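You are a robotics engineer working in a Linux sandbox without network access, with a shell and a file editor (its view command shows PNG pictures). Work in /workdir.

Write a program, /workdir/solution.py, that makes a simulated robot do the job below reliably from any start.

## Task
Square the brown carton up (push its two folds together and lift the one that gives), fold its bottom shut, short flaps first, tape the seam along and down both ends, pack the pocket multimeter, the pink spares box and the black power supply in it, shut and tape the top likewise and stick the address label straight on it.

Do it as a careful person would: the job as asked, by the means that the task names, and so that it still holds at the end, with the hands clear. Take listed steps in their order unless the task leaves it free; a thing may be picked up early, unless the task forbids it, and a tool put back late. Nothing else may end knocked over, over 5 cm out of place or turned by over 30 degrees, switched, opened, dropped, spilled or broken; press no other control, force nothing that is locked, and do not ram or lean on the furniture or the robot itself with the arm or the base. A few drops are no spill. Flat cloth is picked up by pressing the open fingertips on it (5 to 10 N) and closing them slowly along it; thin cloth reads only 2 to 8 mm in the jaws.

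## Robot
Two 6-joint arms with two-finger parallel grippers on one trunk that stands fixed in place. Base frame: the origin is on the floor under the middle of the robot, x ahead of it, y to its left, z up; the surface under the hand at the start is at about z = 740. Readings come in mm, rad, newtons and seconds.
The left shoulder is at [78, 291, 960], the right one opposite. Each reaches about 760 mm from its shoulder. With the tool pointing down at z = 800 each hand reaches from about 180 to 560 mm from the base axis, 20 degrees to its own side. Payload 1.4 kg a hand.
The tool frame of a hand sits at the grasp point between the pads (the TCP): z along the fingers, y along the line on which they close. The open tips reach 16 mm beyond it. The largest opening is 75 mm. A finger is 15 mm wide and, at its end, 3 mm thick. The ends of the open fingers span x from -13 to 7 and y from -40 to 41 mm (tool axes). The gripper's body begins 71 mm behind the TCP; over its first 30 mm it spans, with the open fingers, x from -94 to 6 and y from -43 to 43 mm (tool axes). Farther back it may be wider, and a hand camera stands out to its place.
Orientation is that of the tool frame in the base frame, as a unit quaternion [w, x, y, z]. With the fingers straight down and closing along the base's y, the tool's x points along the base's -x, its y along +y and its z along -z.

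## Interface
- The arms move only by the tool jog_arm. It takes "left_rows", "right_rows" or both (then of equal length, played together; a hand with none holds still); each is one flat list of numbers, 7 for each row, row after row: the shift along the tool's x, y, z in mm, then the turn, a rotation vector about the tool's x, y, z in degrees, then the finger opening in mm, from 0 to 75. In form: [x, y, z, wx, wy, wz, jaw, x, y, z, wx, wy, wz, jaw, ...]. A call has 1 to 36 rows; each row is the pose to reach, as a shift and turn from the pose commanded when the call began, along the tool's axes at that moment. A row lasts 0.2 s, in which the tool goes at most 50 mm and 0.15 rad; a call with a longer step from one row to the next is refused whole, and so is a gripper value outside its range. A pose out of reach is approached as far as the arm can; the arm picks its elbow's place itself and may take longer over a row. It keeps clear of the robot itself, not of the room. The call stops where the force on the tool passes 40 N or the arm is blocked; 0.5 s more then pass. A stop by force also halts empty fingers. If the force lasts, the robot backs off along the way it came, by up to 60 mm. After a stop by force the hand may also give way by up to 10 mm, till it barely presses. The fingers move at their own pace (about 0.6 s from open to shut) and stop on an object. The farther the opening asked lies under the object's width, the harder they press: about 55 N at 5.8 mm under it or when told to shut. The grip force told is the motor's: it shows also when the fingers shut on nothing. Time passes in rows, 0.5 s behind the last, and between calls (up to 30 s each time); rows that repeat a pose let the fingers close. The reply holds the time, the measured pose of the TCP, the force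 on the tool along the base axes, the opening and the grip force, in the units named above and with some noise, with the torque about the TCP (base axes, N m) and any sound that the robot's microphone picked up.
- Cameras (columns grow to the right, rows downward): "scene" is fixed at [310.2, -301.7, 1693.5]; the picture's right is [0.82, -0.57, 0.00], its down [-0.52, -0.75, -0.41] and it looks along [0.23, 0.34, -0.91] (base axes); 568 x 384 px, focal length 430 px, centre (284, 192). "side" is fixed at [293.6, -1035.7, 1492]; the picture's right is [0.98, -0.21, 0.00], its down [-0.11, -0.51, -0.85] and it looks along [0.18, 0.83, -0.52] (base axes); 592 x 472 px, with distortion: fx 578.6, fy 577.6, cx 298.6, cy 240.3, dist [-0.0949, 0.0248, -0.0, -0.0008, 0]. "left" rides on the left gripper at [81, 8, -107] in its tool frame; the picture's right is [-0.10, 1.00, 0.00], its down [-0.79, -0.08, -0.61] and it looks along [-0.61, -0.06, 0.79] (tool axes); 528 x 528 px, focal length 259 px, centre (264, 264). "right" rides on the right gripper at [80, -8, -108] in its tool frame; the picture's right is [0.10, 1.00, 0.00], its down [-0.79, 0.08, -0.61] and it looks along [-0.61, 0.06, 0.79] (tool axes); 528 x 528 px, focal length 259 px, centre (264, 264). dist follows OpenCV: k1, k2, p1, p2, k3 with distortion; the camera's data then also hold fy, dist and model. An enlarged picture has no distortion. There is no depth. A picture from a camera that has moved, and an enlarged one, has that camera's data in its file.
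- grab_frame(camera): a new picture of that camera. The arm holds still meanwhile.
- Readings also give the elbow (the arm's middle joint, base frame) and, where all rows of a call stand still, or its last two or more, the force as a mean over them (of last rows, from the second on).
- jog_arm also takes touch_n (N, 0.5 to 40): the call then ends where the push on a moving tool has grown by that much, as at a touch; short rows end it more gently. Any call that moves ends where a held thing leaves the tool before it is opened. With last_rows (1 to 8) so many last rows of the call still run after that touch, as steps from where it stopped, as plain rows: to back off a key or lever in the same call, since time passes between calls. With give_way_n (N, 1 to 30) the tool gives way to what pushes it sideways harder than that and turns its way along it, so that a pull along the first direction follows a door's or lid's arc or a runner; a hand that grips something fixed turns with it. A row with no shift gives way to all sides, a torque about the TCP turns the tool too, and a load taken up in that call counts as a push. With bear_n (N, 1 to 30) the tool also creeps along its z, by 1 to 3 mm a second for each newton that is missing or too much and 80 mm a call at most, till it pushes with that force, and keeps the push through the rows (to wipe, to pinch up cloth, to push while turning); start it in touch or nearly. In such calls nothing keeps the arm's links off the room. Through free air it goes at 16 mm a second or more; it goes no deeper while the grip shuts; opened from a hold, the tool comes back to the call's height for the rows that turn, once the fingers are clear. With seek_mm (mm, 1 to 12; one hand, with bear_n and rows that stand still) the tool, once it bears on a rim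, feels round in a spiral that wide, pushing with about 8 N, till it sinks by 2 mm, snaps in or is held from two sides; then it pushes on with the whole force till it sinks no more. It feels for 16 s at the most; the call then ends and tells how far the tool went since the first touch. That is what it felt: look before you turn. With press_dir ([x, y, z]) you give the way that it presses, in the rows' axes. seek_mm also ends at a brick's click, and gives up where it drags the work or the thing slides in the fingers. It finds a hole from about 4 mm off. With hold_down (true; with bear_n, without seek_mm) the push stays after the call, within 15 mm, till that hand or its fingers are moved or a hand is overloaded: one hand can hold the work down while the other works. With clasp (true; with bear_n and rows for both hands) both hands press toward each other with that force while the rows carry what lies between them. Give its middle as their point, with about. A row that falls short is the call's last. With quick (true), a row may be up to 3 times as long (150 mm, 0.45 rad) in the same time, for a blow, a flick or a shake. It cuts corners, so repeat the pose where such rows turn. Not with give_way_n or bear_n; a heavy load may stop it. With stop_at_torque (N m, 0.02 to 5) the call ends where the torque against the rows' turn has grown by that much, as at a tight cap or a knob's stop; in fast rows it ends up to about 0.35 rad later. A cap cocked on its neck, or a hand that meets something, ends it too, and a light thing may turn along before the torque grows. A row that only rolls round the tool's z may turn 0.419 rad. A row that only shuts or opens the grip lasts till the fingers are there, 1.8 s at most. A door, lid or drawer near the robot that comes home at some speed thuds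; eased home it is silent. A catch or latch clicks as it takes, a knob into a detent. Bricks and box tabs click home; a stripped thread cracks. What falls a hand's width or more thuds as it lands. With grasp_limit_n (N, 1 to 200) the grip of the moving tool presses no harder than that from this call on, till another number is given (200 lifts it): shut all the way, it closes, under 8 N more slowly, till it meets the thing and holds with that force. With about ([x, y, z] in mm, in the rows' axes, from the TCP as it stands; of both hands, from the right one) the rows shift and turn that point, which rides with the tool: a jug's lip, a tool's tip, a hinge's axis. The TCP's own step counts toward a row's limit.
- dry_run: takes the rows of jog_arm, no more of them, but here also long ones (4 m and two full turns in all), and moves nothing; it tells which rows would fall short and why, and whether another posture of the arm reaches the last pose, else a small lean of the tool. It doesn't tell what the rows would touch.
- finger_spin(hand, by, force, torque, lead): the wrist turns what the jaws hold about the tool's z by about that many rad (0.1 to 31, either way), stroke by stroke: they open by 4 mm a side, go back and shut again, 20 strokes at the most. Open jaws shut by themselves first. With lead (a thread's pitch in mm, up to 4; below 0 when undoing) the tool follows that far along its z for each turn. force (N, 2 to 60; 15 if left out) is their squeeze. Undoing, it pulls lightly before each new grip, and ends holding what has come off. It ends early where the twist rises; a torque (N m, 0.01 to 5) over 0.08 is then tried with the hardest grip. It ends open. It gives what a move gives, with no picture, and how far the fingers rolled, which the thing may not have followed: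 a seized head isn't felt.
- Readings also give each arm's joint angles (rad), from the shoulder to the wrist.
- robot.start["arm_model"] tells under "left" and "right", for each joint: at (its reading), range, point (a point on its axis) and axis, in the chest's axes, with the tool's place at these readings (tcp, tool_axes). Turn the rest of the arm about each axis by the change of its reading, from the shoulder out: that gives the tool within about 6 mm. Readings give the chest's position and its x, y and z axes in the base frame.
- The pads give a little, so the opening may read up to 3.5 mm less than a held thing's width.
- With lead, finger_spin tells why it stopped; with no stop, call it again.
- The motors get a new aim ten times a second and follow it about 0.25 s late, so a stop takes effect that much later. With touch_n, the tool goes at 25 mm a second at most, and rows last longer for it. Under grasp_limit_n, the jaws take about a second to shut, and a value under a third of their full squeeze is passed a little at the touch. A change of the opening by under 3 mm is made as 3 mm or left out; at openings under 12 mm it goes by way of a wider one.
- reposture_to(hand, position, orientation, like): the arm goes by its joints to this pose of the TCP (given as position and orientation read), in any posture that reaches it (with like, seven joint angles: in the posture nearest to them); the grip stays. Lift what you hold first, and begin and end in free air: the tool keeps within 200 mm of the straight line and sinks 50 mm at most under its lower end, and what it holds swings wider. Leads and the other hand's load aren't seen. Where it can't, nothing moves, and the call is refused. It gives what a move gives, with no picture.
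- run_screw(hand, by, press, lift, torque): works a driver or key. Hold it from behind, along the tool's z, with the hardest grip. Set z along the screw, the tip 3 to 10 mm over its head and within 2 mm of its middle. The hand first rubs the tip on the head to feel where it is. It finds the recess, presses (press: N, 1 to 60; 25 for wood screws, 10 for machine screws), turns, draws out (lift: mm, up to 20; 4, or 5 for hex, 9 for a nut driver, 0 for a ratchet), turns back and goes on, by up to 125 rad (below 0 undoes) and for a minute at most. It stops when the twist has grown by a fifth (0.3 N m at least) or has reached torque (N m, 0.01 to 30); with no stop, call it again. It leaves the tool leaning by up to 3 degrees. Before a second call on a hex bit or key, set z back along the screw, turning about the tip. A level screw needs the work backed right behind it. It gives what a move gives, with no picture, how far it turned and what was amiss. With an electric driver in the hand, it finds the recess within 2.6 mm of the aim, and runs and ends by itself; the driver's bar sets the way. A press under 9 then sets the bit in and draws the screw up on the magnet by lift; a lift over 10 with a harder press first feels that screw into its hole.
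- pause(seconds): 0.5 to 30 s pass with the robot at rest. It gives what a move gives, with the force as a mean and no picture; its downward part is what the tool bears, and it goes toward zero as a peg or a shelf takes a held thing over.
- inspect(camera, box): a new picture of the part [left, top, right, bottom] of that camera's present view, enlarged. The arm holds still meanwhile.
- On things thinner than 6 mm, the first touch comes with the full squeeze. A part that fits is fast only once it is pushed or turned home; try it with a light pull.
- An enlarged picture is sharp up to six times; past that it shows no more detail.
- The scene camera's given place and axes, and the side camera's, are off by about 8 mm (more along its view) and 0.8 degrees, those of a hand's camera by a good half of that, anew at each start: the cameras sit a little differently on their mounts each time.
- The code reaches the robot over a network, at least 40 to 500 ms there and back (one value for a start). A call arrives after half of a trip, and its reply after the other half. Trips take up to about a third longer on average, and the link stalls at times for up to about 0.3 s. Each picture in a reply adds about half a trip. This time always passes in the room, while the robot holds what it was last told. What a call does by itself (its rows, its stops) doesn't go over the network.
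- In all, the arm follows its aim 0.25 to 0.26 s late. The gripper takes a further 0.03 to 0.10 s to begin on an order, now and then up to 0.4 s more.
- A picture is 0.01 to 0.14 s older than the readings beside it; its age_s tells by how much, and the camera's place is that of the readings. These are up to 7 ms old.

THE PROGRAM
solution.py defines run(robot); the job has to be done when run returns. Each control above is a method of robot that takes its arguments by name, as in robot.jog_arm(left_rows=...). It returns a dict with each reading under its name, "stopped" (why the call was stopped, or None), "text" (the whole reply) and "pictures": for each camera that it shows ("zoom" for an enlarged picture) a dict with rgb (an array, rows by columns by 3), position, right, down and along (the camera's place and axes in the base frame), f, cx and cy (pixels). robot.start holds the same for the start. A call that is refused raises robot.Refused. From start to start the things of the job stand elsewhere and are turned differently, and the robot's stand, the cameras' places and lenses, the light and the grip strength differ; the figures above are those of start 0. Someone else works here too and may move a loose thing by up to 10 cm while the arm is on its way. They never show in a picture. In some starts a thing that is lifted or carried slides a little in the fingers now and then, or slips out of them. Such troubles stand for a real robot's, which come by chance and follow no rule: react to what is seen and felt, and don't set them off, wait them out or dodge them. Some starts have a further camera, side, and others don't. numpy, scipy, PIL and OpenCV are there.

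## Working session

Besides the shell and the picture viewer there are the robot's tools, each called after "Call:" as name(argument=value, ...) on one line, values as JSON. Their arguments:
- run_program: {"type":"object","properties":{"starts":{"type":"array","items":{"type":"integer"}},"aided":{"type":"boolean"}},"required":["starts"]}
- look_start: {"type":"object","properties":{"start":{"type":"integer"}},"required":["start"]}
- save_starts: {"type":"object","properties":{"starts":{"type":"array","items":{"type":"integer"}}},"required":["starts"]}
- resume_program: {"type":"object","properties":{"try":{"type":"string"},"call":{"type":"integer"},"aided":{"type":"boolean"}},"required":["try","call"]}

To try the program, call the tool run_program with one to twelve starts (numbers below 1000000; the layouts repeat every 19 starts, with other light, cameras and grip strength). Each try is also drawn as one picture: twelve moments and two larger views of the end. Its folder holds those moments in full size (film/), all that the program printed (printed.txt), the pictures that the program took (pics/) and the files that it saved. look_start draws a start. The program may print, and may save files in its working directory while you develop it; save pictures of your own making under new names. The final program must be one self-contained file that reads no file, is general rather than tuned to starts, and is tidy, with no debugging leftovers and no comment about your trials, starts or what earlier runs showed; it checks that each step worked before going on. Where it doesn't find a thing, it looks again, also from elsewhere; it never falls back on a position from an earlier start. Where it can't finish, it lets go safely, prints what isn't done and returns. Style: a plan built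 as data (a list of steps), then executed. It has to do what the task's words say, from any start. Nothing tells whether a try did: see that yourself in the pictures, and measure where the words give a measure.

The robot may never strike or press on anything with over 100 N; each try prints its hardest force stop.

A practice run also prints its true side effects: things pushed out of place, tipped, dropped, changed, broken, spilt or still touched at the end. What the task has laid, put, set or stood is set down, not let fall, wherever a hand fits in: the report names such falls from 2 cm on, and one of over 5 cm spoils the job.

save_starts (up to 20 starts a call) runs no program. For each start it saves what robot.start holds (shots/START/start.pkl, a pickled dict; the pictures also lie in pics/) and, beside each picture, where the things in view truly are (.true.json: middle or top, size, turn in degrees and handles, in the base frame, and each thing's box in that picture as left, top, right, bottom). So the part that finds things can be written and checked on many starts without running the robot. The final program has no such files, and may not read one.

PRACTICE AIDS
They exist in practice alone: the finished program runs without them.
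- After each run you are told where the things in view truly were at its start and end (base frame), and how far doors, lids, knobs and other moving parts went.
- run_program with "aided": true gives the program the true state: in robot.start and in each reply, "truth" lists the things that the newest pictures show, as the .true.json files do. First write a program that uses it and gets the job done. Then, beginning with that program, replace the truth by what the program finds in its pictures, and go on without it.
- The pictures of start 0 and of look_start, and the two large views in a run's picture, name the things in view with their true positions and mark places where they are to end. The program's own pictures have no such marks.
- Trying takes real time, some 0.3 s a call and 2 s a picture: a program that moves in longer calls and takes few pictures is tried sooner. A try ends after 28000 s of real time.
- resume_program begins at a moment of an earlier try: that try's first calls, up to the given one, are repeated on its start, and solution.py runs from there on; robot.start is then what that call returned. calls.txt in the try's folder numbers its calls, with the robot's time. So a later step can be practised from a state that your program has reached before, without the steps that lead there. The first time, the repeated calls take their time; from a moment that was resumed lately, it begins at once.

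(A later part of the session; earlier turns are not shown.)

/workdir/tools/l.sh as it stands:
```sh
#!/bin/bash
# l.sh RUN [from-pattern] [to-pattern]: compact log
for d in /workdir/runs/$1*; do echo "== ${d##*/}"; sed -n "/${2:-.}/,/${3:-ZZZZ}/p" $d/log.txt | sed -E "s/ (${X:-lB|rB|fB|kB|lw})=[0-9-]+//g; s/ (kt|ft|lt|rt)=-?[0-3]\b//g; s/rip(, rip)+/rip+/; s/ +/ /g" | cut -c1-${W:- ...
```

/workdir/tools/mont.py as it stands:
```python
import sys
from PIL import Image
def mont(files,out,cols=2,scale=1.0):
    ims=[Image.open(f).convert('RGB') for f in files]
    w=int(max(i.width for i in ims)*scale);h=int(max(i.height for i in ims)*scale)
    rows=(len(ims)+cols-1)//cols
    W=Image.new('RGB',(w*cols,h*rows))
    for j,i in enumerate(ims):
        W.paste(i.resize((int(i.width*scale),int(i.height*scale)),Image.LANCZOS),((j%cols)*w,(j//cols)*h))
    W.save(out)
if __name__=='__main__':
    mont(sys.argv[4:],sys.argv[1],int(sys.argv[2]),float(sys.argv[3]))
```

```bash
cd /workdir && W=170 tools/l.sh 065_start1 "MARK room" | head -120
```

```text
== 065_start1
MARK room call 92 t=232
 see carton p38 e0.36 c0.91 d0.2 moved [1.5 0.2] err [-0.7 1.1] -0.2
 see carton p38 e0.36 c0.91 d0.2 moved [1.5 0.2] err [-0.7 1.1] -0.2
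drag lm0,0,0 F1,-5,4 rm-2,1,0 F-4,0,2 C 374 -147 742 -99 0
 see carton p40 e0.34 c0.92 d0.2 moved [18. 9.1] err [0.1 0.2] -0.0
 see carton p40 e0.34 c0.92 d0.2 moved [17.9 9.2] err [0.1 0.2] -0.1
 see carton p42 e0.37 c0.91 d0.1 moved [19.8 9. ] err [3.6 0.7] 0.1
 see carton p40 e0.34 c0.93 d0.1 moved [17.7 9. ] err [0.2 0.6] 0.1
 see carton p44 e0.41 c0.95 d0.1 moved [20.5 9.2] err [ 3.5 -0.3] -0.1
 see carton p46 e0.39 c0.95 d0.2 moved [16.7 9.1] err [-0.2 1.5] -0.0
TROUBLE square the flat carton is not to be seen @square_up:293>slide_flat_carton:287
 at lm0,-1,0 F-1,1,0 rm0,-1,-1 F-4,1,1 C 374 -147 742 -99 0
MARK trouble1 call 148 t=366
 see carton p63 e0.51 c0.96 d0.1 moved [18.6 8.9] err [ 0.4 -0.4] 0.2
 see carton p63 e0.51 c0.96 d0.1 moved [18.5 8.9] err [ 0.3 -0.3] 0.2
 see carton p65 e0.37 c0.94 d0.2 moved [0.1 0.2] err [ 0.3 -0.2] -0.1
 see carton p65 e0.37 c0.94 d0.2 moved [0.1 0.2] err [ 0.3 -0.2] -0.1
drag lm-1,-4,0 F1,-4,6 rm-2,0,0 F-1,0,3 C 381 -144 742 -95 0
 see carton p67 e0.32 c0.93 d0.2 moved [8.3 5.7] err [-1.4 1.6] -0.6
 see carton p67 e0.32 c0.93 d0.2 moved [8.4 5.7] err [-1.3 1.5] -0.6
 see carton p69 e0.40 c0.95 d0.4 moved [2.2 0. ] err [-0.1 3.4] -0.6
 see carton p69 e0.40 c0.95 d0.4 moved [2.2 0. ] err [-0.1 3.4] -0.6
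table 741.4 739.1 lm-3,-1,5 F-5,9,13 rm0,-1,3 F-2,0,8 C 381 -144 742 -95 0
between 371.0 5.2 lm-1,-1,0 F1,8,5 rm-4,0,0 F-1,-5,1 C 382 -133 742 -96 0
open 11 lm0,0,0 F2,12,2 rm-4,-1,-3 F-1,-10,2 C 381 -133 742 -97 0
far lm4,5,-3 F0,11,1 rm0,-4,-2 F-1,-10,-1 C 381 -170 828 -98 52
 see box p71 e0.49 d0.1 moved [8.1 0.9] err [ 1.8 -1.2] -0.6 skew -2/-2 [ 2 -1 4 -4] 1s
MARK square call 195 t=520
 see box p73 e0.60 d0.4 moved [1.3 0. ] err [ 3. -1.4] -0.6 skew -1/-2 [-1 -1 4 -2] 1s
pinch 3.1 lm0,1,0 F-1,1,0 rm0,-1,0 F0,0,0 C 407 -135 807 -97 33
down 3.1 lm3,-3,9 F2,-1,8 rm0,-1,0 F0,0,-1 C 341 -208 864 -54 90
 see box p74 e0.61 d0.1 moved [4.6 0.5] err [-0.1 0.3] -0.4 skew 2/2 [ 0 -2 0 -4] 1s
MARK stood call 209 t=559
 see box p76 e0.65 d0.1 moved [1.5 0.2] err [ 0.4 -1. ] -0.6 skew 2/2 [-1 0 -1 -2] 1s
fold lm0,2,-1 F-3,4,2 rm-1,-3,-1 F5,-3,2 C 340 -210 864 -55 90
fold lm-1,3,-2 F-3,5,2 rm1,-5,-1 F1,-4,2 C 340 -210 864 -55 90
fold lm-2,4,-5 F2,-2,3 rm2,-4,-1 F-3,0,3 C 340 -209 864 -55 90
fold lm-5,7,-4 F-1,1,0 rm3,-1,-1 F1,2,2 C 341 -209 864 -55 90
 see box p78 e0.42 d0.1 moved [1.6 0.2] err [ 0.4 -0. ] 0.2 skew 2/2 [95 83 0 -1] 2s
MARK short call 226 t=611
 see box p80 e0.65 d0.1 moved [1.4 0.8] err [-1. -0.4] -0.6 skew 2/2 [93 83 0 0] 2s
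held 2.9 lm1,-1,1 F0,0,0 rm0,0,1 F0,0,2 C 342 -208 864 -56 90
tucked lm0,-2,3 F0,1,7 rm0,0,1 F0,0,1 C 339 -210 864 -55 90
 see box p82 e0.54 d0.1 moved [1.6 0. ] err [-0.5 1.1] 0.4 skew 1/2 [88 88 -2 35] 1s
MARK tuck call 240 t=656
 see box p84 e0.60 d0.4 moved [3.4 0.3] err [ 2.6 -0.1] 0.1 skew 3/2 [88 88 -2 34] 1s
fold lm-8,1,-7 F-2,3,6 rm0,-1,0 F-4,-1,-1 C 339 -210 864 -55 90
fold lm-7,2,-3 F-2,6,16 rm0,-1,0 F-4,-2,-1 C 339 -211 864 -55 90
fold lm-6,3,-3 F6,7,17 rm-2,-2,-2 F-8,-2,1 C 339 -211 864 -55 90
fold lm-5,2,-3 F-2,4,14 rm-4,-3,-3 F-3,0,6 C 338 -212 864 -55 90
 see box p86 e0.60 d0.2 moved [4.1 0.4] err [-1.4 0.7] -0.5 skew 2/3 [90 87 53 52] 2s
MARK long call 256 t=703
 see gun p88 e0.77 c0.30 d0.1 moved [2.4 0.3] err [-0.4 -4.5] 0.3
took tape gun 21.8 lm0,0,-1 F1,0,0 rm1,1,2 F1,-1,2 C 338 -210 864 -55 90
held 94.3 [ 0.1 0.2 -0.3] 0.2 lm0,0,-1 F1,0,0 rm0,0,0 F3,-3,-5 C 338 -210 864 -55 90
 see box p90 e0.50 d0.2 moved [1.4 0.1] err [-2.8 1. ] -0.6 skew 2/3 [92 87 52 53] 2s
held 96.5 [-0.2 -0.6 3.1] -1.3 lm-6,8,-8 F-3,3,22 rm1,0,1 F1,-1,-4 C 338 -210 864 -55 90
tape [133.6 -0.1 -49.9] lm-6,8,-8 F-3,2,21 rm0,0,1 F2,-1,-4 C 338 -210 864 -55 90
tape [124. -0.2 -50.8] lm-6,8,-8 F-3,3,23 rm1,-2,0 F1,-4,-5 C 338 -210 864 -55 90
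tape [123.7 -0.1 -4.4] rip lm-6,8,-8 F-3,3,22 rm1,-2,1 F2,-4,-6 C 338 -210 864 -55 90
tape [104. 2.2 23.1] lm-6,8,-8 F-2,3,20 rm2,1,3 F3,-1,-3 C 338 -210 864 -55 90
tape [105.8 1.2 14.9] lm-5,8,-8 F-3,3,22 rm2,-1,1 F2,-2,7 C 339 -209 864 -55 90
tape [82.2 1.2 15.1] rip lm-5,8,-8 F-3,2,22 rm-1,3,0 F1,-1,6 C 339 -209 864 -55 90
tape [ 9.6 1.1 14.8] rip+ lm-5,8,-8 F-2,3,22 rm1,1,-1 F2,-1,6 C 339 -209 864 -55 90
tape [-94.7 0.5 10.9] rip+ lm-3,-1,1 F-1,0,24 rm-2,4,-5 F-1,-2,1 C 339 -209 864 -55 90
tape [-102.5 1.9 10. ] lm-3,-1,1 F-1,0,23 rm-1,5,-5 F0,0,4 C 339 -209 864 -55 90
tape [-131.8 5.6 -9.3] lm-3,-1,1 F0,0,22 rm-11,25,-25 F0,-2,-4 C 339 -210 864 -55 90
tape [-126. 2.1 -14.6] lm-3,-1,1 F-1,0,23 rm0,3,-1 F-5,6,-6 C 339 -210 864 -55 90
tape [-126.4 1.4 -50.9] lm-3,-1,1 F0,0,21 rm-1,3,0 F-4,6,-2 C 339 -210 864 -55 90
tape [-207.7 3.7 -52.9] snap lm-3,-1,1 F0,-1,23 rm2,4,2 F0,-2,-4 C 339 -210 864 -55 90
held 90.0 [-0.2 0.5 2.4] -1.3 lm1,-1,0 F0,0,0 rm-1,1,1 F1,-3,-4 C 473 -154 864 -19 90
 see gun p93 e0.76 c0.33 d0.1 moved [6.2 1.4] err [-0.4 -5. ] 0.7
 see box p94 e0.10 d0.6 UNSURE moved [68.9 14.6] err [ 3.3 -107.5] -51.2 skew 2/2 [90 90 90 90] 1s
 see box p96 e0.58 d0.2 moved [127.1 36.7] err [-1. -2.1] 0.1 skew 2/2 [90 90 90 90] 1s
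orange [0. 8.8 8.7 8.5 8.6 8.5 8.2 8.1 7.8 7.5 7.5 7.3 7.2 6.9 6.9] [nan nan nan] [nan nan nan] lm-1,-1,-1 F1,-1,-1 rm1,0,-1 F2,-2,0 C 473 -154 864 -19 90
 see box p100 e0.56 d0.1 moved [0.5 0.2] err [-1.5 -1.8] -0.1 skew 2/2 [90 90 90 90] 1s
orange [0. 8.8 8.7 8.6 8.6 8.5 8.2 8.1 8. 7.6 7.5 7.3 7.2 6.9 7.1] [nan nan 0.2] [nan nan nan] lm0,0,0 F-3,1,0 rm1,0,-1 F1,-1,0 C 473 -154 864 -19 90
 see box p104 e0.56 d0.1 moved [0.6 0.1] err [-1.6 -2.4] 0.0 skew 2/2 [90 90 90 90] 1s
orange [0. 8.8 8.7 8.6 8.6 8.5 8.2 8.1 8. 7.7 7.5 7.3 7.2 6.9 7.1] [0.1 0.2 0.2] [nan nan nan] lm0,-1,0 F2,-1,0 rm1,0,-1 F1,-1,-1 C 473 -154 864 -19 90
TROUBLE tape there is tape missing on the seam @tape:530>check_tape:552
 at lm0,-1,0 F2,-1,0 rm1,0,-1 F1,-1,-1 C 473 -154 864 -19 90
MARK trouble2 call 318 t=846
 see box p109 e0.58 d0.1 moved [0.8 0.7] err [-1.7 -1.6] 0.7 skew 2/2 [90 90 90 90] 1s
 see box p109 e0.56 d0.1 moved [1.9 0.6] err [-2.8 -0.9] 0.6 skew 2/2 [89 89 71 50] 2s
 see box p109 e0.58 d0.1 moved [0.8 0.7] err [-1.7 -1.6] 0.7 skew 2/2 [90 90 90 90] 1s
 see box p109 e0.48 d0.1 moved [0.9 0.5] err [-1.5 -1.4] 0.5 skew 3/2 [ 1 0 70 50] 2s
 see box p109 e0.22 d0.2 UNSURE moved [19.2 0.9] err [ -1.1 -21.4] -0.9 skew 1/2 [-2 0 64 57] 2s
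 !! call 331 None ['right hand out of reach, approached as far as the arm can: row 29 (row 29: joint 5 at its end (1 is at the shoulder); short by 15.0 mm and 0.087 rad)'
TROUBLE slid a hand was stopped: out of reach @slide_carton:577
 at lm-1,-1,-1 F-1,0,1 rm0,0,0 F10,0,-3 C 473 -154 864 -19 90
MARK trouble3 call 332 t=897
 !! call 337 None ['right hand out of reach, approached as far as the arm can: row 2 (row 2: joint 5 at its end (1 is at the shoulder); short by 9.0 mm and 0.017 rad)']
 see box p112 e0.49 d0.1 moved [1.5 0.6] err [-0.3 -0.9] 0.1 skew 2/2 [90 90 90 90] 1s
 see box p112 e0.41 d0.1 moved [1.4 0.6] err [-2. -0.2] 0.1 skew 2/2 [86 88 67 48] 2s
 see box p112 e0.49 d0.1 moved [1.5 0.6] err [-0.3 -0.9] 0.1 skew 2/2 [90 90 90 90] 1s
 see box p112 e0.37 d0.1 moved [1.9 0.6] err [-0.1 -0.6] 0.1 skew 2/2 [ 0 1 67 48] 2s
 see box p112 e0.19 d0.2 UNSURE moved [44.9 0.4] err [ 2.7 43. ] 0.3 skew 0/2 [-1 0 6 67] 2s
 !! call 346 None ['right hand out of reach, approached as far as the arm can: row 29 (row 29: joint 5 at its end (1 is at the shoulder); short by 7.0 mm and 0.035 rad)']
TROUBLE slid a hand was stopped: out of reach @slide_carton:577
 at lm-1,-1,-1 F1,-1,-1 rm0,0,0 F-9,0,2 C 473 -154 864 -19 90
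MARK trouble4 call 347 t=949
 !! call 352 None ['right hand out of reach, approached as far as the arm can: row 2 (row 2: joint 5 at its end (1 is at the shoulder); short by 10.0 mm and 0.017 rad)']
 see box p115 e0.57 d0.1 moved [1.4 0.1] err [-1.6 -1.6] -0.0 skew 2/2 [90 90 90 90] 1s
 see box p115 e0.56 d0.1 moved [2.9 0.5] err [-2.9 -2.3] -0.5 skew 2/2 [88 89 72 59] 2s
 see box p115 e0.57 d0.1 moved [1.4 0.1] err [-1.6 -1.6] -0.0 skew 2/2 [90 90 90 90] 1s
 see box p115 e0.50 d0.1 moved [1.9 0.2] err [-1.2 -2.5] -0.2 skew 3/2 [ 0 2 73 59] 2s
 see box p115 e0.20 d0.3 UNSURE moved [7.4 2.5] err [-0.8 -6.3] -2.4 skew 1/2 [ 0 0 42 61] 2s
 !! call 361 None ['right hand out of reach, approached as far as the arm can: row 28 (row 28: joint 5 at its end (1 is at the shoulder); short by 19.0 mm and 0.07 rad)']
TROUBLE slid a hand was stopped: out of reach @slide_carton:577
 at lm0,-1,-1 F1,0,1 rm0,0,0 F-1,0,0 C 473 -154 864 -19 90
MARK trouble5 call 362 t=1000
 !! call 367 None ['right hand out of reach, approached as far as the arm can: row 2 (row 2: joint 5 at its end (1 is at the shoulder); short by 10.0 mm and 0.017 rad)']
 see box p118 e0.51 d0.1 moved [1.3 0.4] err [-0.5 -0.9] 0.4 skew 2/2 [90 90 90 90] 1s
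 see box p118 e0.42 d0.1 moved [0.9 0.3] err [-1.2 -0.8] 0.3 skew 2/2 [88 89 60 64] 2s
 see box p118 e0.51 d0.1 moved [1.3 0.4] err [-0.5 -0.9] 0.4 skew 2/2 [90 90 90 90] 1s
 see box p118 e0.44 d0.1 moved [1.2 0.2] err [-0.4 -1.2] 0.2 skew 2/2 [-1 0 60 64] 2s
 see box p118 e0.22 d0.2 UNSURE moved [72. 1.] err [ 6.4 69.7] -1.0 skew -0/2 [-1 85 22 5] 2s
 !! call 376 None ['right hand out of reach, approached as far as the arm can: row 25 (row 25: joint 5 at its end (1 is at the shoulder); short by 18.0 mm and 0.052 rad)'
TROUBLE slid a hand was stopped: out of reach @slide_carton:577
```

```bash
cd /workdir && W=170 tools/l.sh 065_start4 "MARK room" | head -70
```

```text
== 065_start4
MARK room call 107 t=275
 see carton p42 e0.39 c0.87 d0.2 moved [1.5 0. ] err [0.6 0.9] 0.0
 see carton p42 e0.39 c0.87 d0.2 moved [1.5 0. ] err [0.6 0.9] 0.0
drag lm-1,-1,0 F1,-4,6 rm1,-1,0 F3,-4,5 C 339 -198 742 -89 0
 see carton p44 e0.33 c0.87 d0.2 moved [8.1 1. ] err [-1.4 2.1] 0.1
 see carton p44 e0.33 c0.87 d0.2 moved [8.3 1.1] err [-1.2 2.1] 0.2
 see carton p46 e0.39 c0.94 d0.4 moved [1.2 0.2] err [0. 2.3] -0.0
 see carton p46 e0.39 c0.94 d0.4 moved [1.2 0.2] err [0. 2.3] -0.0
table 740.2 739.9 lm-1,0,4 F-3,8,13 rm0,0,4 F-1,1,7 C 339 -198 742 -89 0
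between 371.2 5.9 lm-1,0,0 F-1,12,8 rm-2,-1,0 F0,-6,2 C 339 -187 742 -89 0
open 11 lm4,1,0 F1,12,1 rm-3,-2,-3 F1,-12,3 C 341 -187 742 -90 0
far lm6,7,-3 F1,10,1 rm-3,-3,-1 F-2,-9,0 C 342 -224 828 -92 52
 see box p48 e0.60 d0.1 moved [7.6 0.6] err [ 0.5 -1.3] 0.4 skew -2/-2 [-1 -1 -2 1] 1s
MARK square call 143 t=382
TROUBLE stood no free way for the left hand @stand_up:352
 at lm0,0,0 F1,0,0 rm0,2,1 F0,-1,-1 C 337 -194 742 -90 0
MARK trouble1 call 145 t=390
 see box p51 e0.48 d0.2 moved [2.2 0.7] err [ 1.2 -1.7] -0.3 skew -2/-2 [-1 1 52 0] 3s
 see box p51 e0.09 d0.2 UNSURE moved [32. 1.8] err [-1.3 30.6] 2.2 skew -3/-2 [ 0 0 21 33] 3s
 see box p51 e0.49 d0.2 moved [2.2 0.7] err [ 1.2 -1.7] -0.3 skew -2/-2 [-1 1 5 0] 3s
TROUBLE stood no free way for the left hand @stand_up:352
 at lm1,2,0 F0,0,0 rm0,0,0 F-1,1,-1 C 337 -194 742 -90 0
MARK trouble2 call 158 t=440
 see box p54 e0.52 d0.2 moved [2.3 0.4] err [-0.1 -1.2] 0.2 skew -3/-2 [ 0 -1 0 -2] 3s
 see box p54 e0.07 d0.2 UNSURE moved [69.1 4.2] err [-50.1 -48. ] 3.9 skew 2/-2 [ 1 1 1 10] 2s
 see box p54 e0.53 d0.2 moved [2.6 0.5] err [-0.1 -1. ] 0.2 skew -3/-2 [ 0 -1 30 -1] 3s
TROUBLE stood no free way for the left hand @stand_up:352
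 at lm0,1,-1 F0,0,1 rm0,0,-1 F0,0,0 C 337 -194 742 -90 0
MARK trouble3 call 171 t=490
 see box p57 e0.56 d0.2 moved [1.7 0.4] err [ 0.6 -1.6] -0.2 skew -2/-2 [-1 -1 40 0] 3s
 see box p57 e0.07 d0.2 UNSURE moved [114.6 0.4] err [-64.1 -96.1] 0.6 skew -0/-2 [ 3 40 2 8] 3s
 see box p57 e0.57 d0.2 moved [1.5 0.5] err [-0. -1.7] -0.3 skew -2/-2 [-1 6 39 0] 2s
TROUBLE stood no free way for the left hand @stand_up:352
 at lm-1,1,-2 F0,0,0 rm1,-1,2 F-2,1,-2 C 337 -194 742 -90 0
MARK trouble4 call 184 t=541
 see box p60 e0.55 d0.2 moved [1.4 0.2] err [ 1.7 -1.2] -0.1 skew -3/-2 [-1 3 26 0] 1s
 see box p60 e0.13 d0.3 UNSURE moved [63.2 0.4] err [-47.4 -43.6] -0.7 skew -1/-2 [ 2 -1 24 4] 2s
 see box p60 e0.59 d0.2 moved [1.9 0.2] err [ 2.3 -1.2] -0.1 skew -3/-2 [-1 0 26 0] 2s
TROUBLE stood no free way for the left hand @stand_up:352
 at lm-1,0,0 F-1,0,0 rm0,1,0 F-2,1,-2 C 337 -194 742 -90 0
MARK trouble5 call 197 t=590
 see box p63 e0.53 d0.2 moved [2.6 0.3] err [ 0.4 -0.9] 0.2 skew -3/-2 [ 0 0 25 -2] 2s
 see box p63 e0.14 d0.2 UNSURE moved [87.5 1.7] err [-73.2 -45.5] -1.8 skew -0/-2 [ 0 44 0 5] 2s
 see box p63 e0.53 d0.2 moved [2.6 0.3] err [ 0.4 -0.9] 0.2 skew -3/-2 [ 0 0 25 -2] 2s
 see box p65 e0.56 d0.3 moved [3.6 0.2] err [3.1 0.9] 0.4 skew -2/-1 [-2 3 2 0] 1s
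pinch 3.1 lm-1,1,-2 F-1,3,-1 rm0,2,0 F1,0,1 C 359 -189 809 -91 34
down 3.1 lm20,-21,45 F-3,0,21 rm0,2,0 F1,0,0 kt=-8 lt=11 C 384 -223 867 -54 70
 see box p66 e0.04 d0.3 UNSURE moved [65.2 26.4] err [ 12.8 127.9] 66.5 skew 1/2 [ 0 2 0 -1] 1s
 see box p68 e0.07 d0.3 UNSURE moved [70.8 37.9] err [ 5.3 64.7] 2.2 skew -0/4 [0 0 0 0] 1s
 see box p70 e0.20 d0.3 UNSURE moved [218.3 60.1] err [-56.2 316.7] -79.8 skew -5/4 [-1 1 -1 -1] 2s
TROUBLE stood the carton is not to be seen @stand_up:367
 at lm1,1,0 F-2,1,-1 rm1,-1,1 F0,-1,-2 C 247 -115 807 -95 33
MARK trouble6 call 230 t=691
```

```bash
cd /workdir && for s in 2 3 5 6 8; do echo "== $s"; grep -E "^(tape|orange)" runs/065_start$s/log.txt | sed -E "s/ (lB|rB|fB|kB|lw|kt|ft|lt|rt)=[0-9-]+//g; s/rip(, rip)+/rip+/; s/ +/ /g; s/ C .*//; s/lm[^ ]* F[^ ]* //" | awk '/^tape \[-|^orange/' | cut -c1-130; done; python3 tools/mont.py v/a.png 3 0.8 runs/065_start1/p09[4-9]*.png
```

```text
== 2
tape [-100.6 0.1 13.2] rip+ rm-6,9,-2 F0,-1,2
tape [-107. 2.5 13. ] rm-3,9,-3 F1,-5,2
tape [-134. 3. -9.] rm-15,25,-24 F-1,1,-4
tape [-123.6 -3.4 -12.1] rip rm-3,-2,2 F-6,6,-3
tape [-124. -2. -47.8] rip rm-2,-1,3 F-4,5,-2
tape [-207.9 1.8 -50.2] rm0,3,5 F-1,-1,-5
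orange [8.6 8.4 8.3 8.2 8. 8. 7.7 7.8 7.7 7.6 7.5 7. 6.5 5.6 5. ] [9.4 9.1 9.7] [5.5 5.1 4.6] rm-2,3,-1 F2,-2,-1
tape [-102.3 3.1 10.9] rip+ rm-4,12,-5 F-2,-4,4
tape [-108.2 3.7 10.4] rm-2,11,-5 F0,-3,3
tape [-131.6 3.5 -7. ] rm-10,25,-22 F0,-2,-3
tape [-121.2 -3.9 -9.9] rip rm-2,-4,4 F-4,8,-5
tape [-121.5 -3.4 -41.4] rip rm-2,-3,5 F-4,5,-2
tape [-206.8 0.8 -46.1] rm0,1,4 F1,1,-6
orange [8.4 8.3 8.5 8.6 8.5 8.8 8.6 8.5 8.6 8.2 7.9 8. 7.6 7.5 7.2] [nan nan nan] [4.8 4.3 4.7] rm-2,2,0 F3,-3,-2
orange [8.4 8.3 8.5 8.6 8.5 8.8 8.6 8.5 8.6 8.3 8.1 8.1 7.9 7.8 7.7] [nan nan nan] [5.8 5.9 5.6] rm-1,2,2 F-1,1,1
orange [8.4 8.3 8.5 8.6 8.5 8.8 8.6 8.5 8.6 8.3 8.1 8.1 7.9 7.8 7.7] [nan nan nan] [5.8 5.9 5.6] rm-1,2,0 F1,-1,-2
== 3
tape [-95.3 1. 10.6] rip+ rm-3,5,-5 F0,-2,2
tape [-103.7 1. 9.5] rip rm-3,5,-6 F0,-1,3
tape [-111.9 1.7 9. ] rm-4,6,-6 F0,-1,3
tape [-136.9 3.7 -10.4] rm-14,21,-26 F0,-1,-4
tape [-124.8 0.6 -11.4] rip rm0,1,3 F-5,5,-6
tape [-124.9 1. -50.4] rip rm0,2,1 F-5,5,-2
tape [-206.9 3.4 -51.5] rm1,3,3 F1,0,-2
orange [8.4 8. 8.2 8.1 8.3 8.1 8.3 8.2 8.5 8.1 8. 7.8 7.7 7.3 7.4] [nan 8.1 7.9] [4.3 4. 4.2] rm0,0,-2 F2,-3,-1
orange [8.4 8.1 8.2 8.3 8.3 8.5 8.3 8.5 8.5 8.1 8. 7.9 8. 7.9 7.8] [nan 8.1 7.9] [4.3 4. 4.2] rm1,0,-1 F2,-2,-1
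orange [8.4 8.4 8.3 8.3 8.6 8.6 8.7 8.5 8.5 8.5 8.3 8.3 8.4 8.7 8.2] [nan 8.1 7.9] [4.3 4. 4.2] rm0,1,1 F-2,3,1
tape [-96.9 2.3 9. ] rip+ rm-2,7,-7 F0,-2,3
tape [-107.2 3.9 8.4] rm-1,10,-7 F0,-2,2
tape [-132.4 5. -7.8] rm-10,26,-23 F0,-2,-4
tape [-123.5 0. -13.5] rip rm0,0,0 F-5,5,-3
tape [-123.9 2.3 -47.4] rip rm2,2,-1 F-3,5,-2
tape [-208.5 3.5 -48.1] rm1,4,2 F-1,-2,-6
orange [8. 7.9 8.1 8.5 8.2 8.7 8.3 8.7 8.4 8.4 8.3 8.5 8.4 8.3 8.4] [nan nan 6.2] [5.2 5.2 5.1] rm0,0,-2 F1,-2,-2
orange [8.5 8.5 8.9 8.5 8.5 8.7 8.5 8.7 8.4 8.4 8.3 8.5 8.4 8.3 8.4] [nan 4.1 6.2] [5.2 5.2 5.1] rm-1,2,-1 F1,-1,-1
orange [8.7 8.9 8.9 8.8 8.6 8.7 8.5 8.7 8.4 8.4 8.3 8.5 8.4 8.3 8.4] [nan 4.1 6.2] [5.2 5.2 5.1] rm0,0,0 F0,0,0
== 5
tape [-94.2 2. 11.8] rip+ rm-1,5,-4 F0,-2,1
tape [-103.8 3.1 11.1] rip rm-1,7,-4 F0,0,4
tape [-110. 4.4 11.2] rm1,7,-4 F0,-3,2
tape [-139.7 6.4 -10.8] rm-10,27,-26 F0,-3,-5
tape [-124.9 2.2 -14. ] rip rm1,2,0 F-4,9,-4
tape [-125. 1.9 -51. ] rip rm1,2,0 F-4,6,-2
tape [-206.7 3.1 -53.1] rm2,3,2 F0,-2,-5
orange [8.3 8.6 9. 8.9 8.9 8.6 8.6 8.6 8.6 8.5 8.3 8.8 8.8 8.5 8.3] [nan nan nan] [2. 2.2 2. ] rm0,-1,-2 F1,-1,-1
orange [9. 8.6 9. 8.9 8.9 8.9 8.7 8.9 8.7 8.6 8.6 8.8 8.8 8.6 8.6] [nan nan 7.2] [2.1 2.5 3.3] rm1,-1,0 F-2,3,1
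orange [9. 8.6 9. 8.9 8.9 8.9 8.7 8.9 8.8 8.7 8.6 8.8 8.8 8.7 8.6] [nan nan 7.2] [3. 3.1 3.9] rm0,0,-1 F2,-3,-2
tape [-97.2 2.2 10.7] rip+ rm-2,7,-5 F0,-3,3
tape [-105.4 2.8 9.7] rm-1,8,-6 F0,-3,2
tape [-133.6 6.2 -9.9] rm-8,28,-25 F-1,1,-3
tape [-123.7 -0.3 -13.6] rip rm0,0,0 F-4,8,-2
tape [-124.2 1.6 -46.3] rip rm1,1,0 F-4,6,-2
tape [-208. 3.2 -48.4] rm2,4,2 F2,4,-5
orange [8.6 8.8 8.7 8.5 8.6 8.6 8.4 8.9 8.7 8.3 8.3 8.2 8.2 7.5 7.6] [nan 5.6 5.3] [6. 5.4 5.5] rm-1,1,-1 F3,-3,0
orange [8.6 8.8 8.7 9. 8.7 9. 8.8 8.9 8.7 8.4 8.4 8.5 8.4 8.4 7.8] [nan 5.6 5.3] [6. 5.4 5.5] rm0,0,0 F-2,2,0
orange [9. 8.8 8.9 9. 8.9 9. 9. 8.9 8.9 8.7 8.6 8.6 8.7 8.4 8.1] [nan 5.6 5.3] [6.7 6.2 5.9] rm0,0,-1 F2,-2,-1
== 6
tape [-94. 1.4 11.9] rip+ rm-1,4,-4 F0,-3,1
tape [-103.4 1.2 10.9] rip rm-2,5,-5 F1,-3,2
tape [-110.6 2.1 10.9] rm-2,6,-5 F0,-1,3
tape [-140.4 8.1 -8.7] rm-10,28,-24 F0,-1,-2
tape [-127.6 2.4 -14.2] rip rm0,5,0 F-5,10,-4
tape [-128. 2.1 -51.3] rip rm-1,5,0 F-5,5,-1
tape [-206.4 2.9 -52.9] rm2,2,2 F0,-1,-5
orange [8.3 8.2 8.2 8.1 8.2 8.2 8.2 8.4 8.5 8.4 8.3 8.2 8.2 8.1 7.9] [nan nan nan] [0.5 0.4 0.4] rm-1,0,-1 F2,-3,-1
orange [8.4 8.4 8.3 8.2 8.2 8.2 8.2 8.4 8.5 8.4 8.3 8.2 8.2 8.1 7.9] [9.6 9.3 9.1] [1.5 1.4 1.4] rm0,0,0 F-1,0,-1
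tape [-97.2 1. 9.9] rip+ rm-3,7,-6 F0,-2,2
tape [-104.7 1.6 8.8] rip rm-2,7,-7 F0,-2,3
tape [-114.3 3.3 8.8] rm-2,10,-7 F0,-3,2
tape [-139.3 4.2 -11.1] rm-10,26,-27 F0,-2,-3
tape [-125.9 0.6 -14.6] rip rm-1,2,-1 F-6,6,-4
tape [-126.3 0.9 -47. ] rip rm-1,3,-1 F-5,6,-1
tape [-207.9 3. -48.4] rm1,4,2 F0,-1,-5
orange [8.7 8.4 8.5 8.4 8.4 8.6 8.6 8.7 8.4 8.4 8.2 8.2 8.1 8.2 8. ] [nan 5.3 5.5] [1.2 1.6 2.3] rm-1,0,-2 F1,-2,-2
orange [8.7 8.6 8.6 8.4 8.4 8.6 8.6 8.7 8.4 8.4 8.2 8.2 8.1 8.2 8. ] [nan 5.8 5.5] [2.6 3.1 3.6] rm0,1,-1 F1,-2,-1
orange [8.7 8.6 8.6 8.5 8.6 8.6 8.6 8.7 8.4 8.4 8.2 8.2 8.1 8.2 8. ] [6. 6. 5.6] [2.6 3.1 3.6] rm-1,1,0 F1,-2,0
== 8
tape [-97.6 2.2 9.8] rip+ rm-3,7,-6 F0,-2,3
tape [-106.7 3.4 8.9] rip rm-2,9,-7 F0,0,3
tape [-114.6 4.1 8.7] rm-2,10,-7 F0,-2,2
tape [-137.8 4.6 -10.1] rm-11,24,-26 F1,-2,-4
tape [-126.2 0.5 -14.8] rip rm-1,2,-1 F-5,8,-2
tape [-126.2 2.8 -51.4] rip rm1,4,0 F-4,6,-1
tape [-207.1 0.9 -52.7] rm0,2,2 F-1,-3,-6
orange [8.9 8.8 8.8 8.8 8.5 8.6 8.4 8.6 8.2 8.3 8. 7.4 7. 6.1 5.1] [ 9.5 10.4 10.7] [5.8 5.3 5.2] rm-1,-1,0 F3,-2,0
tape [-100.2 1.3 8.9] rip+ rm-4,10,-7 F0,-2,1
tape [-109. 3.2 7.9] rm-3,11,-8 F1,-2,3
tape [-132.7 5.8 -9.1] rm-9,27,-25 F0,-5,-2
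tape [-124.5 -1. -13.7] rip rm-1,0,0 F-5,9,-4
tape [-124.3 -1. -45.2] rip rm-1,0,1 F-5,6,-2
tape [-205.8 3.2 -47.9] rm3,2,2 F1,-1,-5
orange [7.1 6.3 5.4 5. 5.5 6. 6.3 6.6 6.8 7. 7.1 7.3 7.3 7.2 7.5] [nan nan nan] [nan nan nan] rm0,0,1 F1,-2,1
orange [8.1 8.8 8.7 8.8 8.8 8.7 8.3 8.4 8.2 8.1 7.9 7.5 7.3 7.2 7.5] [nan nan nan] [nan nan nan] rm-2,0,0 F-1,1,0
orange [8.4 8.8 8.7 8.8 8.8 8.7 8.3 8.4 8.2 8.1 7.9 7.5 7.3 7.2 7.5] [nan nan nan] [nan nan nan] rm2,0,0 F0,0,0
```

View /workdir/v/a.png

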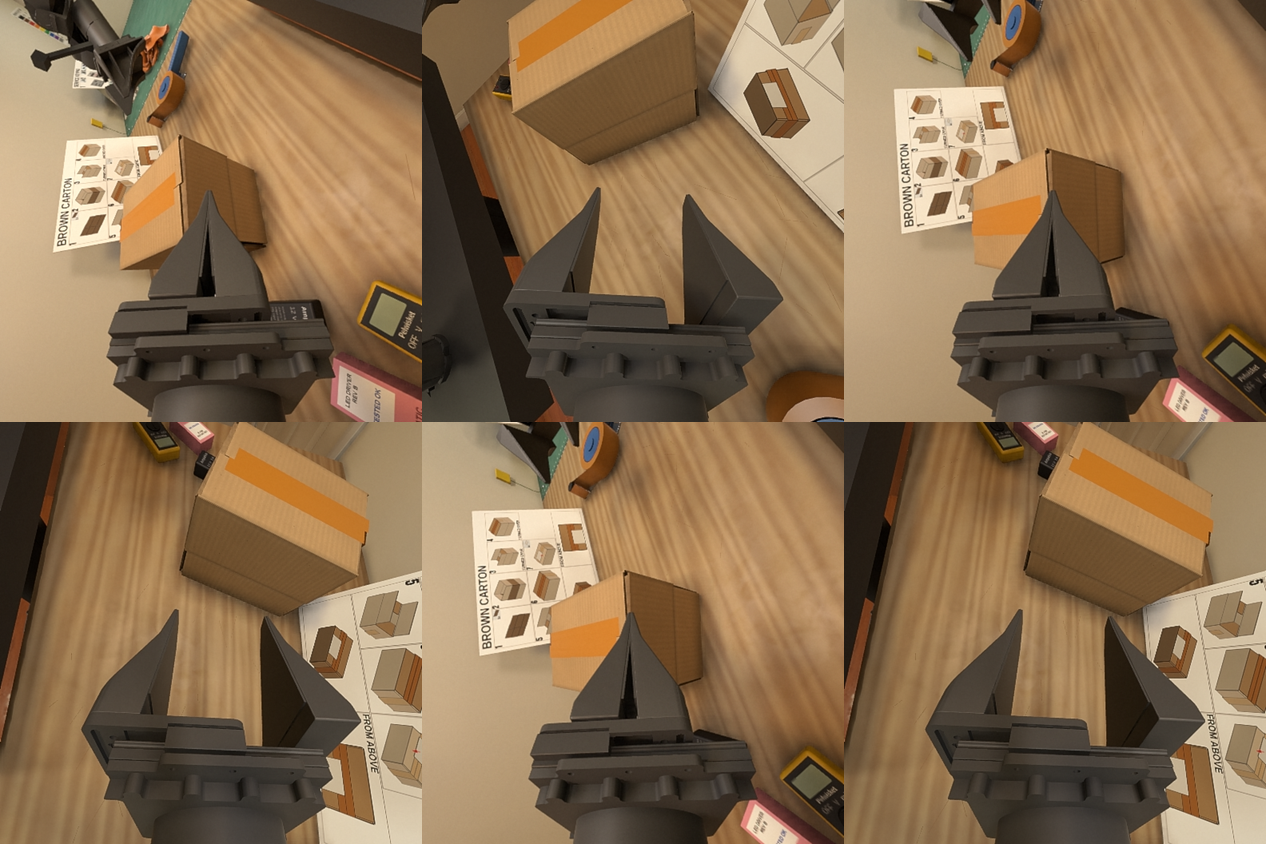

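```bash
cd /workdir && sed -n 283,312p runs/065_start1/calls.txt | cut -c1-260; ls runs/065_start1/film; cat src/rig.py | sed -n 150,327p
```

```text
283 785.2 s jog_arm
284 786.3 s jog_arm
285 788.5 s jog_arm
286 790.3 s jog_arm
287 794.3 s jog_arm
288 797.1 s jog_arm
289 802.2 s jog_arm
290 804.2 s jog_arm
291 813.3 s jog_arm
292 815.5 s jog_arm
293 815.6 s grab_frame
294 818.5 s jog_arm
295 820.3 s jog_arm
296 822.3 s jog_arm
297 822.4 s grab_frame
298 826.8 s jog_arm
299 830.3 s jog_arm
300 830.4 s grab_frame
301 830.8 s grab_frame
302 834.4 s jog_arm
303 837.1 s jog_arm
304 837.2 s grab_frame
305 837.5 s grab_frame
306 839.0 s grab_frame
307 839.4 s grab_frame
308 841.5 s jog_arm
309 841.7 s grab_frame
310 842.0 s grab_frame
311 843.3 s grab_frame
312 843.6 s grab_frame
00_0s.png
01_43s.png
02_71s.png
03_120s.png
04_207s.png
05_296s.png
06_389s.png
07_564s.png
08_783s.png
09_949s.png
10_1000s.png
11_1048s.png
    def balls(self, pose=None, jaw=None):
        return arm_balls(self.side, (pose or self.goal) @ self.tool.inv(), self.jaw if jaw is None else jaw, self.carried)

    def room(self, pose, jaw=None, but=(), alone=False):
        """How far the arm would be from the things around it and, unless alone, from the other arm."""
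        balls = self.balls(pose, jaw)
        room = clearance(balls, self.rig.things(*but))
        room = min(room, np.min(balls[:-FOREARM_BALLS, 0] - balls[:-FOREARM_BALLS, 3]) - TRUNK_FRONT)
        return room if alone else min(room, apart(balls, self.other.balls()) - 10)

    def ease(self, pose, jaw, near, carton, beside=None):
        """Turn a pose about its working point no more than it takes to be in reach and clear of things and of the balls beside it."""
        boxes = [b for b in self.rig.things("carton") + carton if b.distance(pose.p) < 420]
        turned = lambda w: Pose(pose.p, pose.R @ from_rotvec(w))

        def lacks(w):
            balls = self.balls(turned(w), jaw)
            need = np.minimum(0.16 * np.linalg.norm(balls[:, :3] - pose.p, axis=1) - 4, 10) + balls[:, 3]
            rooms = [b.distance(balls[:, :3]) for b in boxes]
            if beside is not None:
                rooms.append(np.min(cdist(balls[:, :3], beside[:, :3]) - beside[:, 3], axis=1))
            return np.concatenate([w * 12, [150 * max(0.0, 0.17 - self.reach(turned(w)))], np.maximum(need - np.min(rooms, axis=0), 0)])

        first = np.zeros(3) if near is None else rotvec(pose.R.T @ near.R)
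        return turned(least_squares(lacks, first, x_scale=0.1, max_nfev=25, ftol=1e-3).x)

    def strain(self, q, push):
        """The joint torques that it takes to exert push and to bear the load."""
        if not self.load and not push.any():
            return np.zeros(6)
        weight, place = self.load or (0.0, np.zeros(3))
        torque = cross((pose_for(self.side, q) @ self.tool).R @ place / 1000, UP * weight)
        return jacobian(self.side, q, self.tool).T @ vec(*push + UP * weight, *torque)

    def command(self, goal, push):
        """The TCP pose to ask for, so that the springy joints leave the working point at goal."""
        q = self.joints(goal)
        give = self.strain(q, push) * (1 / SPRINGS + PLAY) - PLAY * own_weight(self.side, q)
        return pose_for(self.side, q - self.flaws.zero + self.bias + give)

    def trim(self, *held, gain=0.9):
        """Correct for what the hand missed its goal by, except along the directions in which something holds it."""
        for n in held:
            self.goal = self.goal + n * (n @ self.miss)
        q = self.joints(self.goal)
        J = jacobian(self.side, q, self.tool)
        slip = vec(*-self.miss / 1000, *rotvec(self.goal.R @ self.pose.R.T))
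        free = np.eye(6) - sum(np.outer(vec(*n, 0, 0, 0), vec(*n, 0, 0, 0)) for n in held)
        give = free @ (J / SPRINGS) @ J.T @ free
        self.bias = self.bias + gain * J.T @ np.linalg.solve(give + np.eye(6) * 1e-5, free @ slip) / SPRINGS


class Rig:
    """The robot, moved by poses in the base frame."""

    def __init__(self, robot):
        self.robot, self.now = robot, robot.start
        self.left, self.right = Hand("left", self), Hand("right", self)
        self.hands = {"left": self.left, "right": self.right}
        self.world = {"table": [TABLE_TOP], "stand": STAND}

    def things(self, *but):
        return [box for name, boxes in self.world.items() if name not in but for box in boxes]

    def go(self, *keys, speed=200.0, turn=40.0, rest=2, **options):
        """Move through keys ({side: pose, side_push: force, side_jaw: opening}); returns why it stopped, or None."""
        hands = [h for s, h in self.hands.items() if any(k.startswith(s) for key in keys for k in key)]
        rows = {h.side: [] for h in hands}
        last = {h.side: h.aim for h in hands}
        for key in keys:
            ends = {h.side: (key.get(h.side, h.goal), key.get(h.side + "_push", h.push)) for h in hands}
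            gaps = [h.goal.gap(ends[h.side][0]) for h in hands]
            parts = max([1] + [math.ceil(max(d / 120, a / 25)) for d, a in gaps])
            for k in range(1, parts + 1):
                aims = {h.side: h.command(h.goal.toward(ends[h.side][0], k / parts),
                                          h.push + (ends[h.side][1] - h.push) * k / parts) for h in hands}
                step, swing = min(48.0, key.get("speed", speed) * 0.2), min(8.2, key.get("turn", turn) * 0.2)
                n = max([key.get("rows", 1)] + [math.ceil(max(d / step, a / swing) - 1e-6)
                                                for d, a in (last[s].gap(aims[s]) for s in aims)])
                for h in hands:
                    jaw = key.get(h.side + "_jaw", h.jaw)
                    rows[h.side] += [(last[h.side].toward(aims[h.side], (i + 1) / n), jaw) for i in range(n)]
                last = aims
            for h in hands:
                h.goal, h.push = ends[h.side]
                h.jaw = key.get(h.side + "_jaw", h.jaw)
        return self.play({s: r + r[-1:] * rest for s, r in rows.items()}, **options)

    def move(self, *keys, **options):
        why = self.go(*keys, **options)
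        if why:
            raise Trouble(f"a hand was stopped: {why}")

    def play(self, rows, **options):
        for first in range(0, max(len(r) for r in rows.values()), 36):
            args = {}
            for s, r in rows.items():
                back, flat = self.hands[s].aim.inv(), []
                for pose, jaw in r[first:first + 36]:
                    step = back @ pose
                    flat += [*step.p, *np.degrees(rotvec(step.R)), np.clip(jaw, 0, 75)]
                args[s + "_rows"] = [round(float(x), 4) for x in flat]
            self.now = self.robot.jog_arm(**args, **options)
            short = [float(a) + 100 * float(b) for a, b in re.findall(r"short by ([\d.]+) mm and ([\d.]+) rad", self.now["text"])]
            why = self.now["stopped"] or ("out of reach" if max(short, default=0) > 9 else None)
            for s, r in rows.items():
                hand = self.hands[s]
                hand.astray = hand.astray or bool(why or short)
                hand.aim = hand.read if why else r[first:first + 36][-1][0]
                if why:
                    hand.push, hand.bias = np.zeros(3), np.zeros(6)
                    hand.goal = hand.pose
            if why:
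                return why
        return None

    def way(self, side, goal, jaw):
        """Poses that lead the hand to goal through free air: trees grown in the joints from both ends, then straightened."""
        hand, dice = self.hands[side], np.random.default_rng(0)
        jaw = max(jaw, hand.jaw)
        ends = [hand.joints(p) for p in (hand.goal, goal)]
        rooms = [hand.room(p, jaw) - 2 for p in (hand.goal, goal)]
        length = lambda a, b: np.linalg.norm((a - b) * SWEEP, axis=-1)
        steps = lambda a, b: np.linspace(a, b, 2 + int(length(a, b) / 18))[1:]

        def free(q):
            needs = [max(r, r * math.exp(-length(q, e) / 120)) + 0.08 * length(q, e) for r, e in zip(rooms, ends)]
            return hand.room(hand.posed(q), jaw) >= min(22.0, *needs)

        def grow(tree, to):
            route = min(tree, key=lambda route: length(route[-1], to))
            for q in itertools.takewhile(free, steps(route[-1], to)):
                route = route + [q]
                tree.append(route)
            return route

        trees = [[[q]] for q in ends]
        routes = [grow(trees[0], ends[1]), [ends[1]]]
        for k in itertools.count():
            if length(routes[0][-1], routes[1][-1]) < 1e-6:
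                break
            if k > 1500:
                raise Trouble(f"no free way for the {side} hand")
            q = ends[0] + (ends[1] - ends[0]) * dice.uniform() + dice.normal(0, 0.25 + min(k, 300) / 600, 6)
            routes[k % 2] = grow(trees[k % 2], np.clip(q, LIMITS[:, 0] + 0.25, LIMITS[:, 1] - 0.15))
            routes[1 - k % 2] = grow(trees[1 - k % 2], routes[k % 2][-1])
        route = routes[0] + routes[1][-2::-1]
        for _ in range(40 if k else 0):
            i, j = sorted(dice.integers(0, len(route), 2))
            if j > i + 2 and all(free(q) for q in steps(route[i], route[j])):
                route[i + 1:j + 1] = list(steps(route[i], route[j]))
        return [hand.posed(q) for q in route[2:-1:2]] + [goal]

    def travel(self, side, goal, jaw=None, speed=230.0, **options):
        """Move one hand through free air."""
        hand = self.hands[side]
        jaw = hand.jaw if jaw is None else jaw
        hand.bias = np.zeros(6)
        keys = [{side: p, side + "_push": np.zeros(3), side + "_jaw": jaw} for p in self.way(side, goal, jaw)]
        self.move(*keys, speed=speed, **options)
        if hand.astray:
            with contextlib.suppress(self.robot.Refused):
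                self.now = self.robot.reposture_to(hand=side, position=hand.aim.p.tolist(), orientation=to_quat(hand.aim.R),
                                                   like=self.now[side + "_joint angles"])
                hand.astray = False

    def let_go(self, *sides):
        """Stop pushing, and leave the hands where they are."""
        for side in sides:
            self.hands[side].bias = np.zeros(6)
        self.go({**{s: Pose(self.hands[s].pose.p, self.hands[s].goal.R) for s in sides}, **{s + "_push": np.zeros(3) for s in sides}},
                speed=80, rest=0)

    def grip(self, side, opening, **options):
        return self.go({side + "_jaw": opening}, rest=1, **options)

    def pause(self, seconds=0.5):
        self.now = self.robot.pause(seconds=seconds)
```

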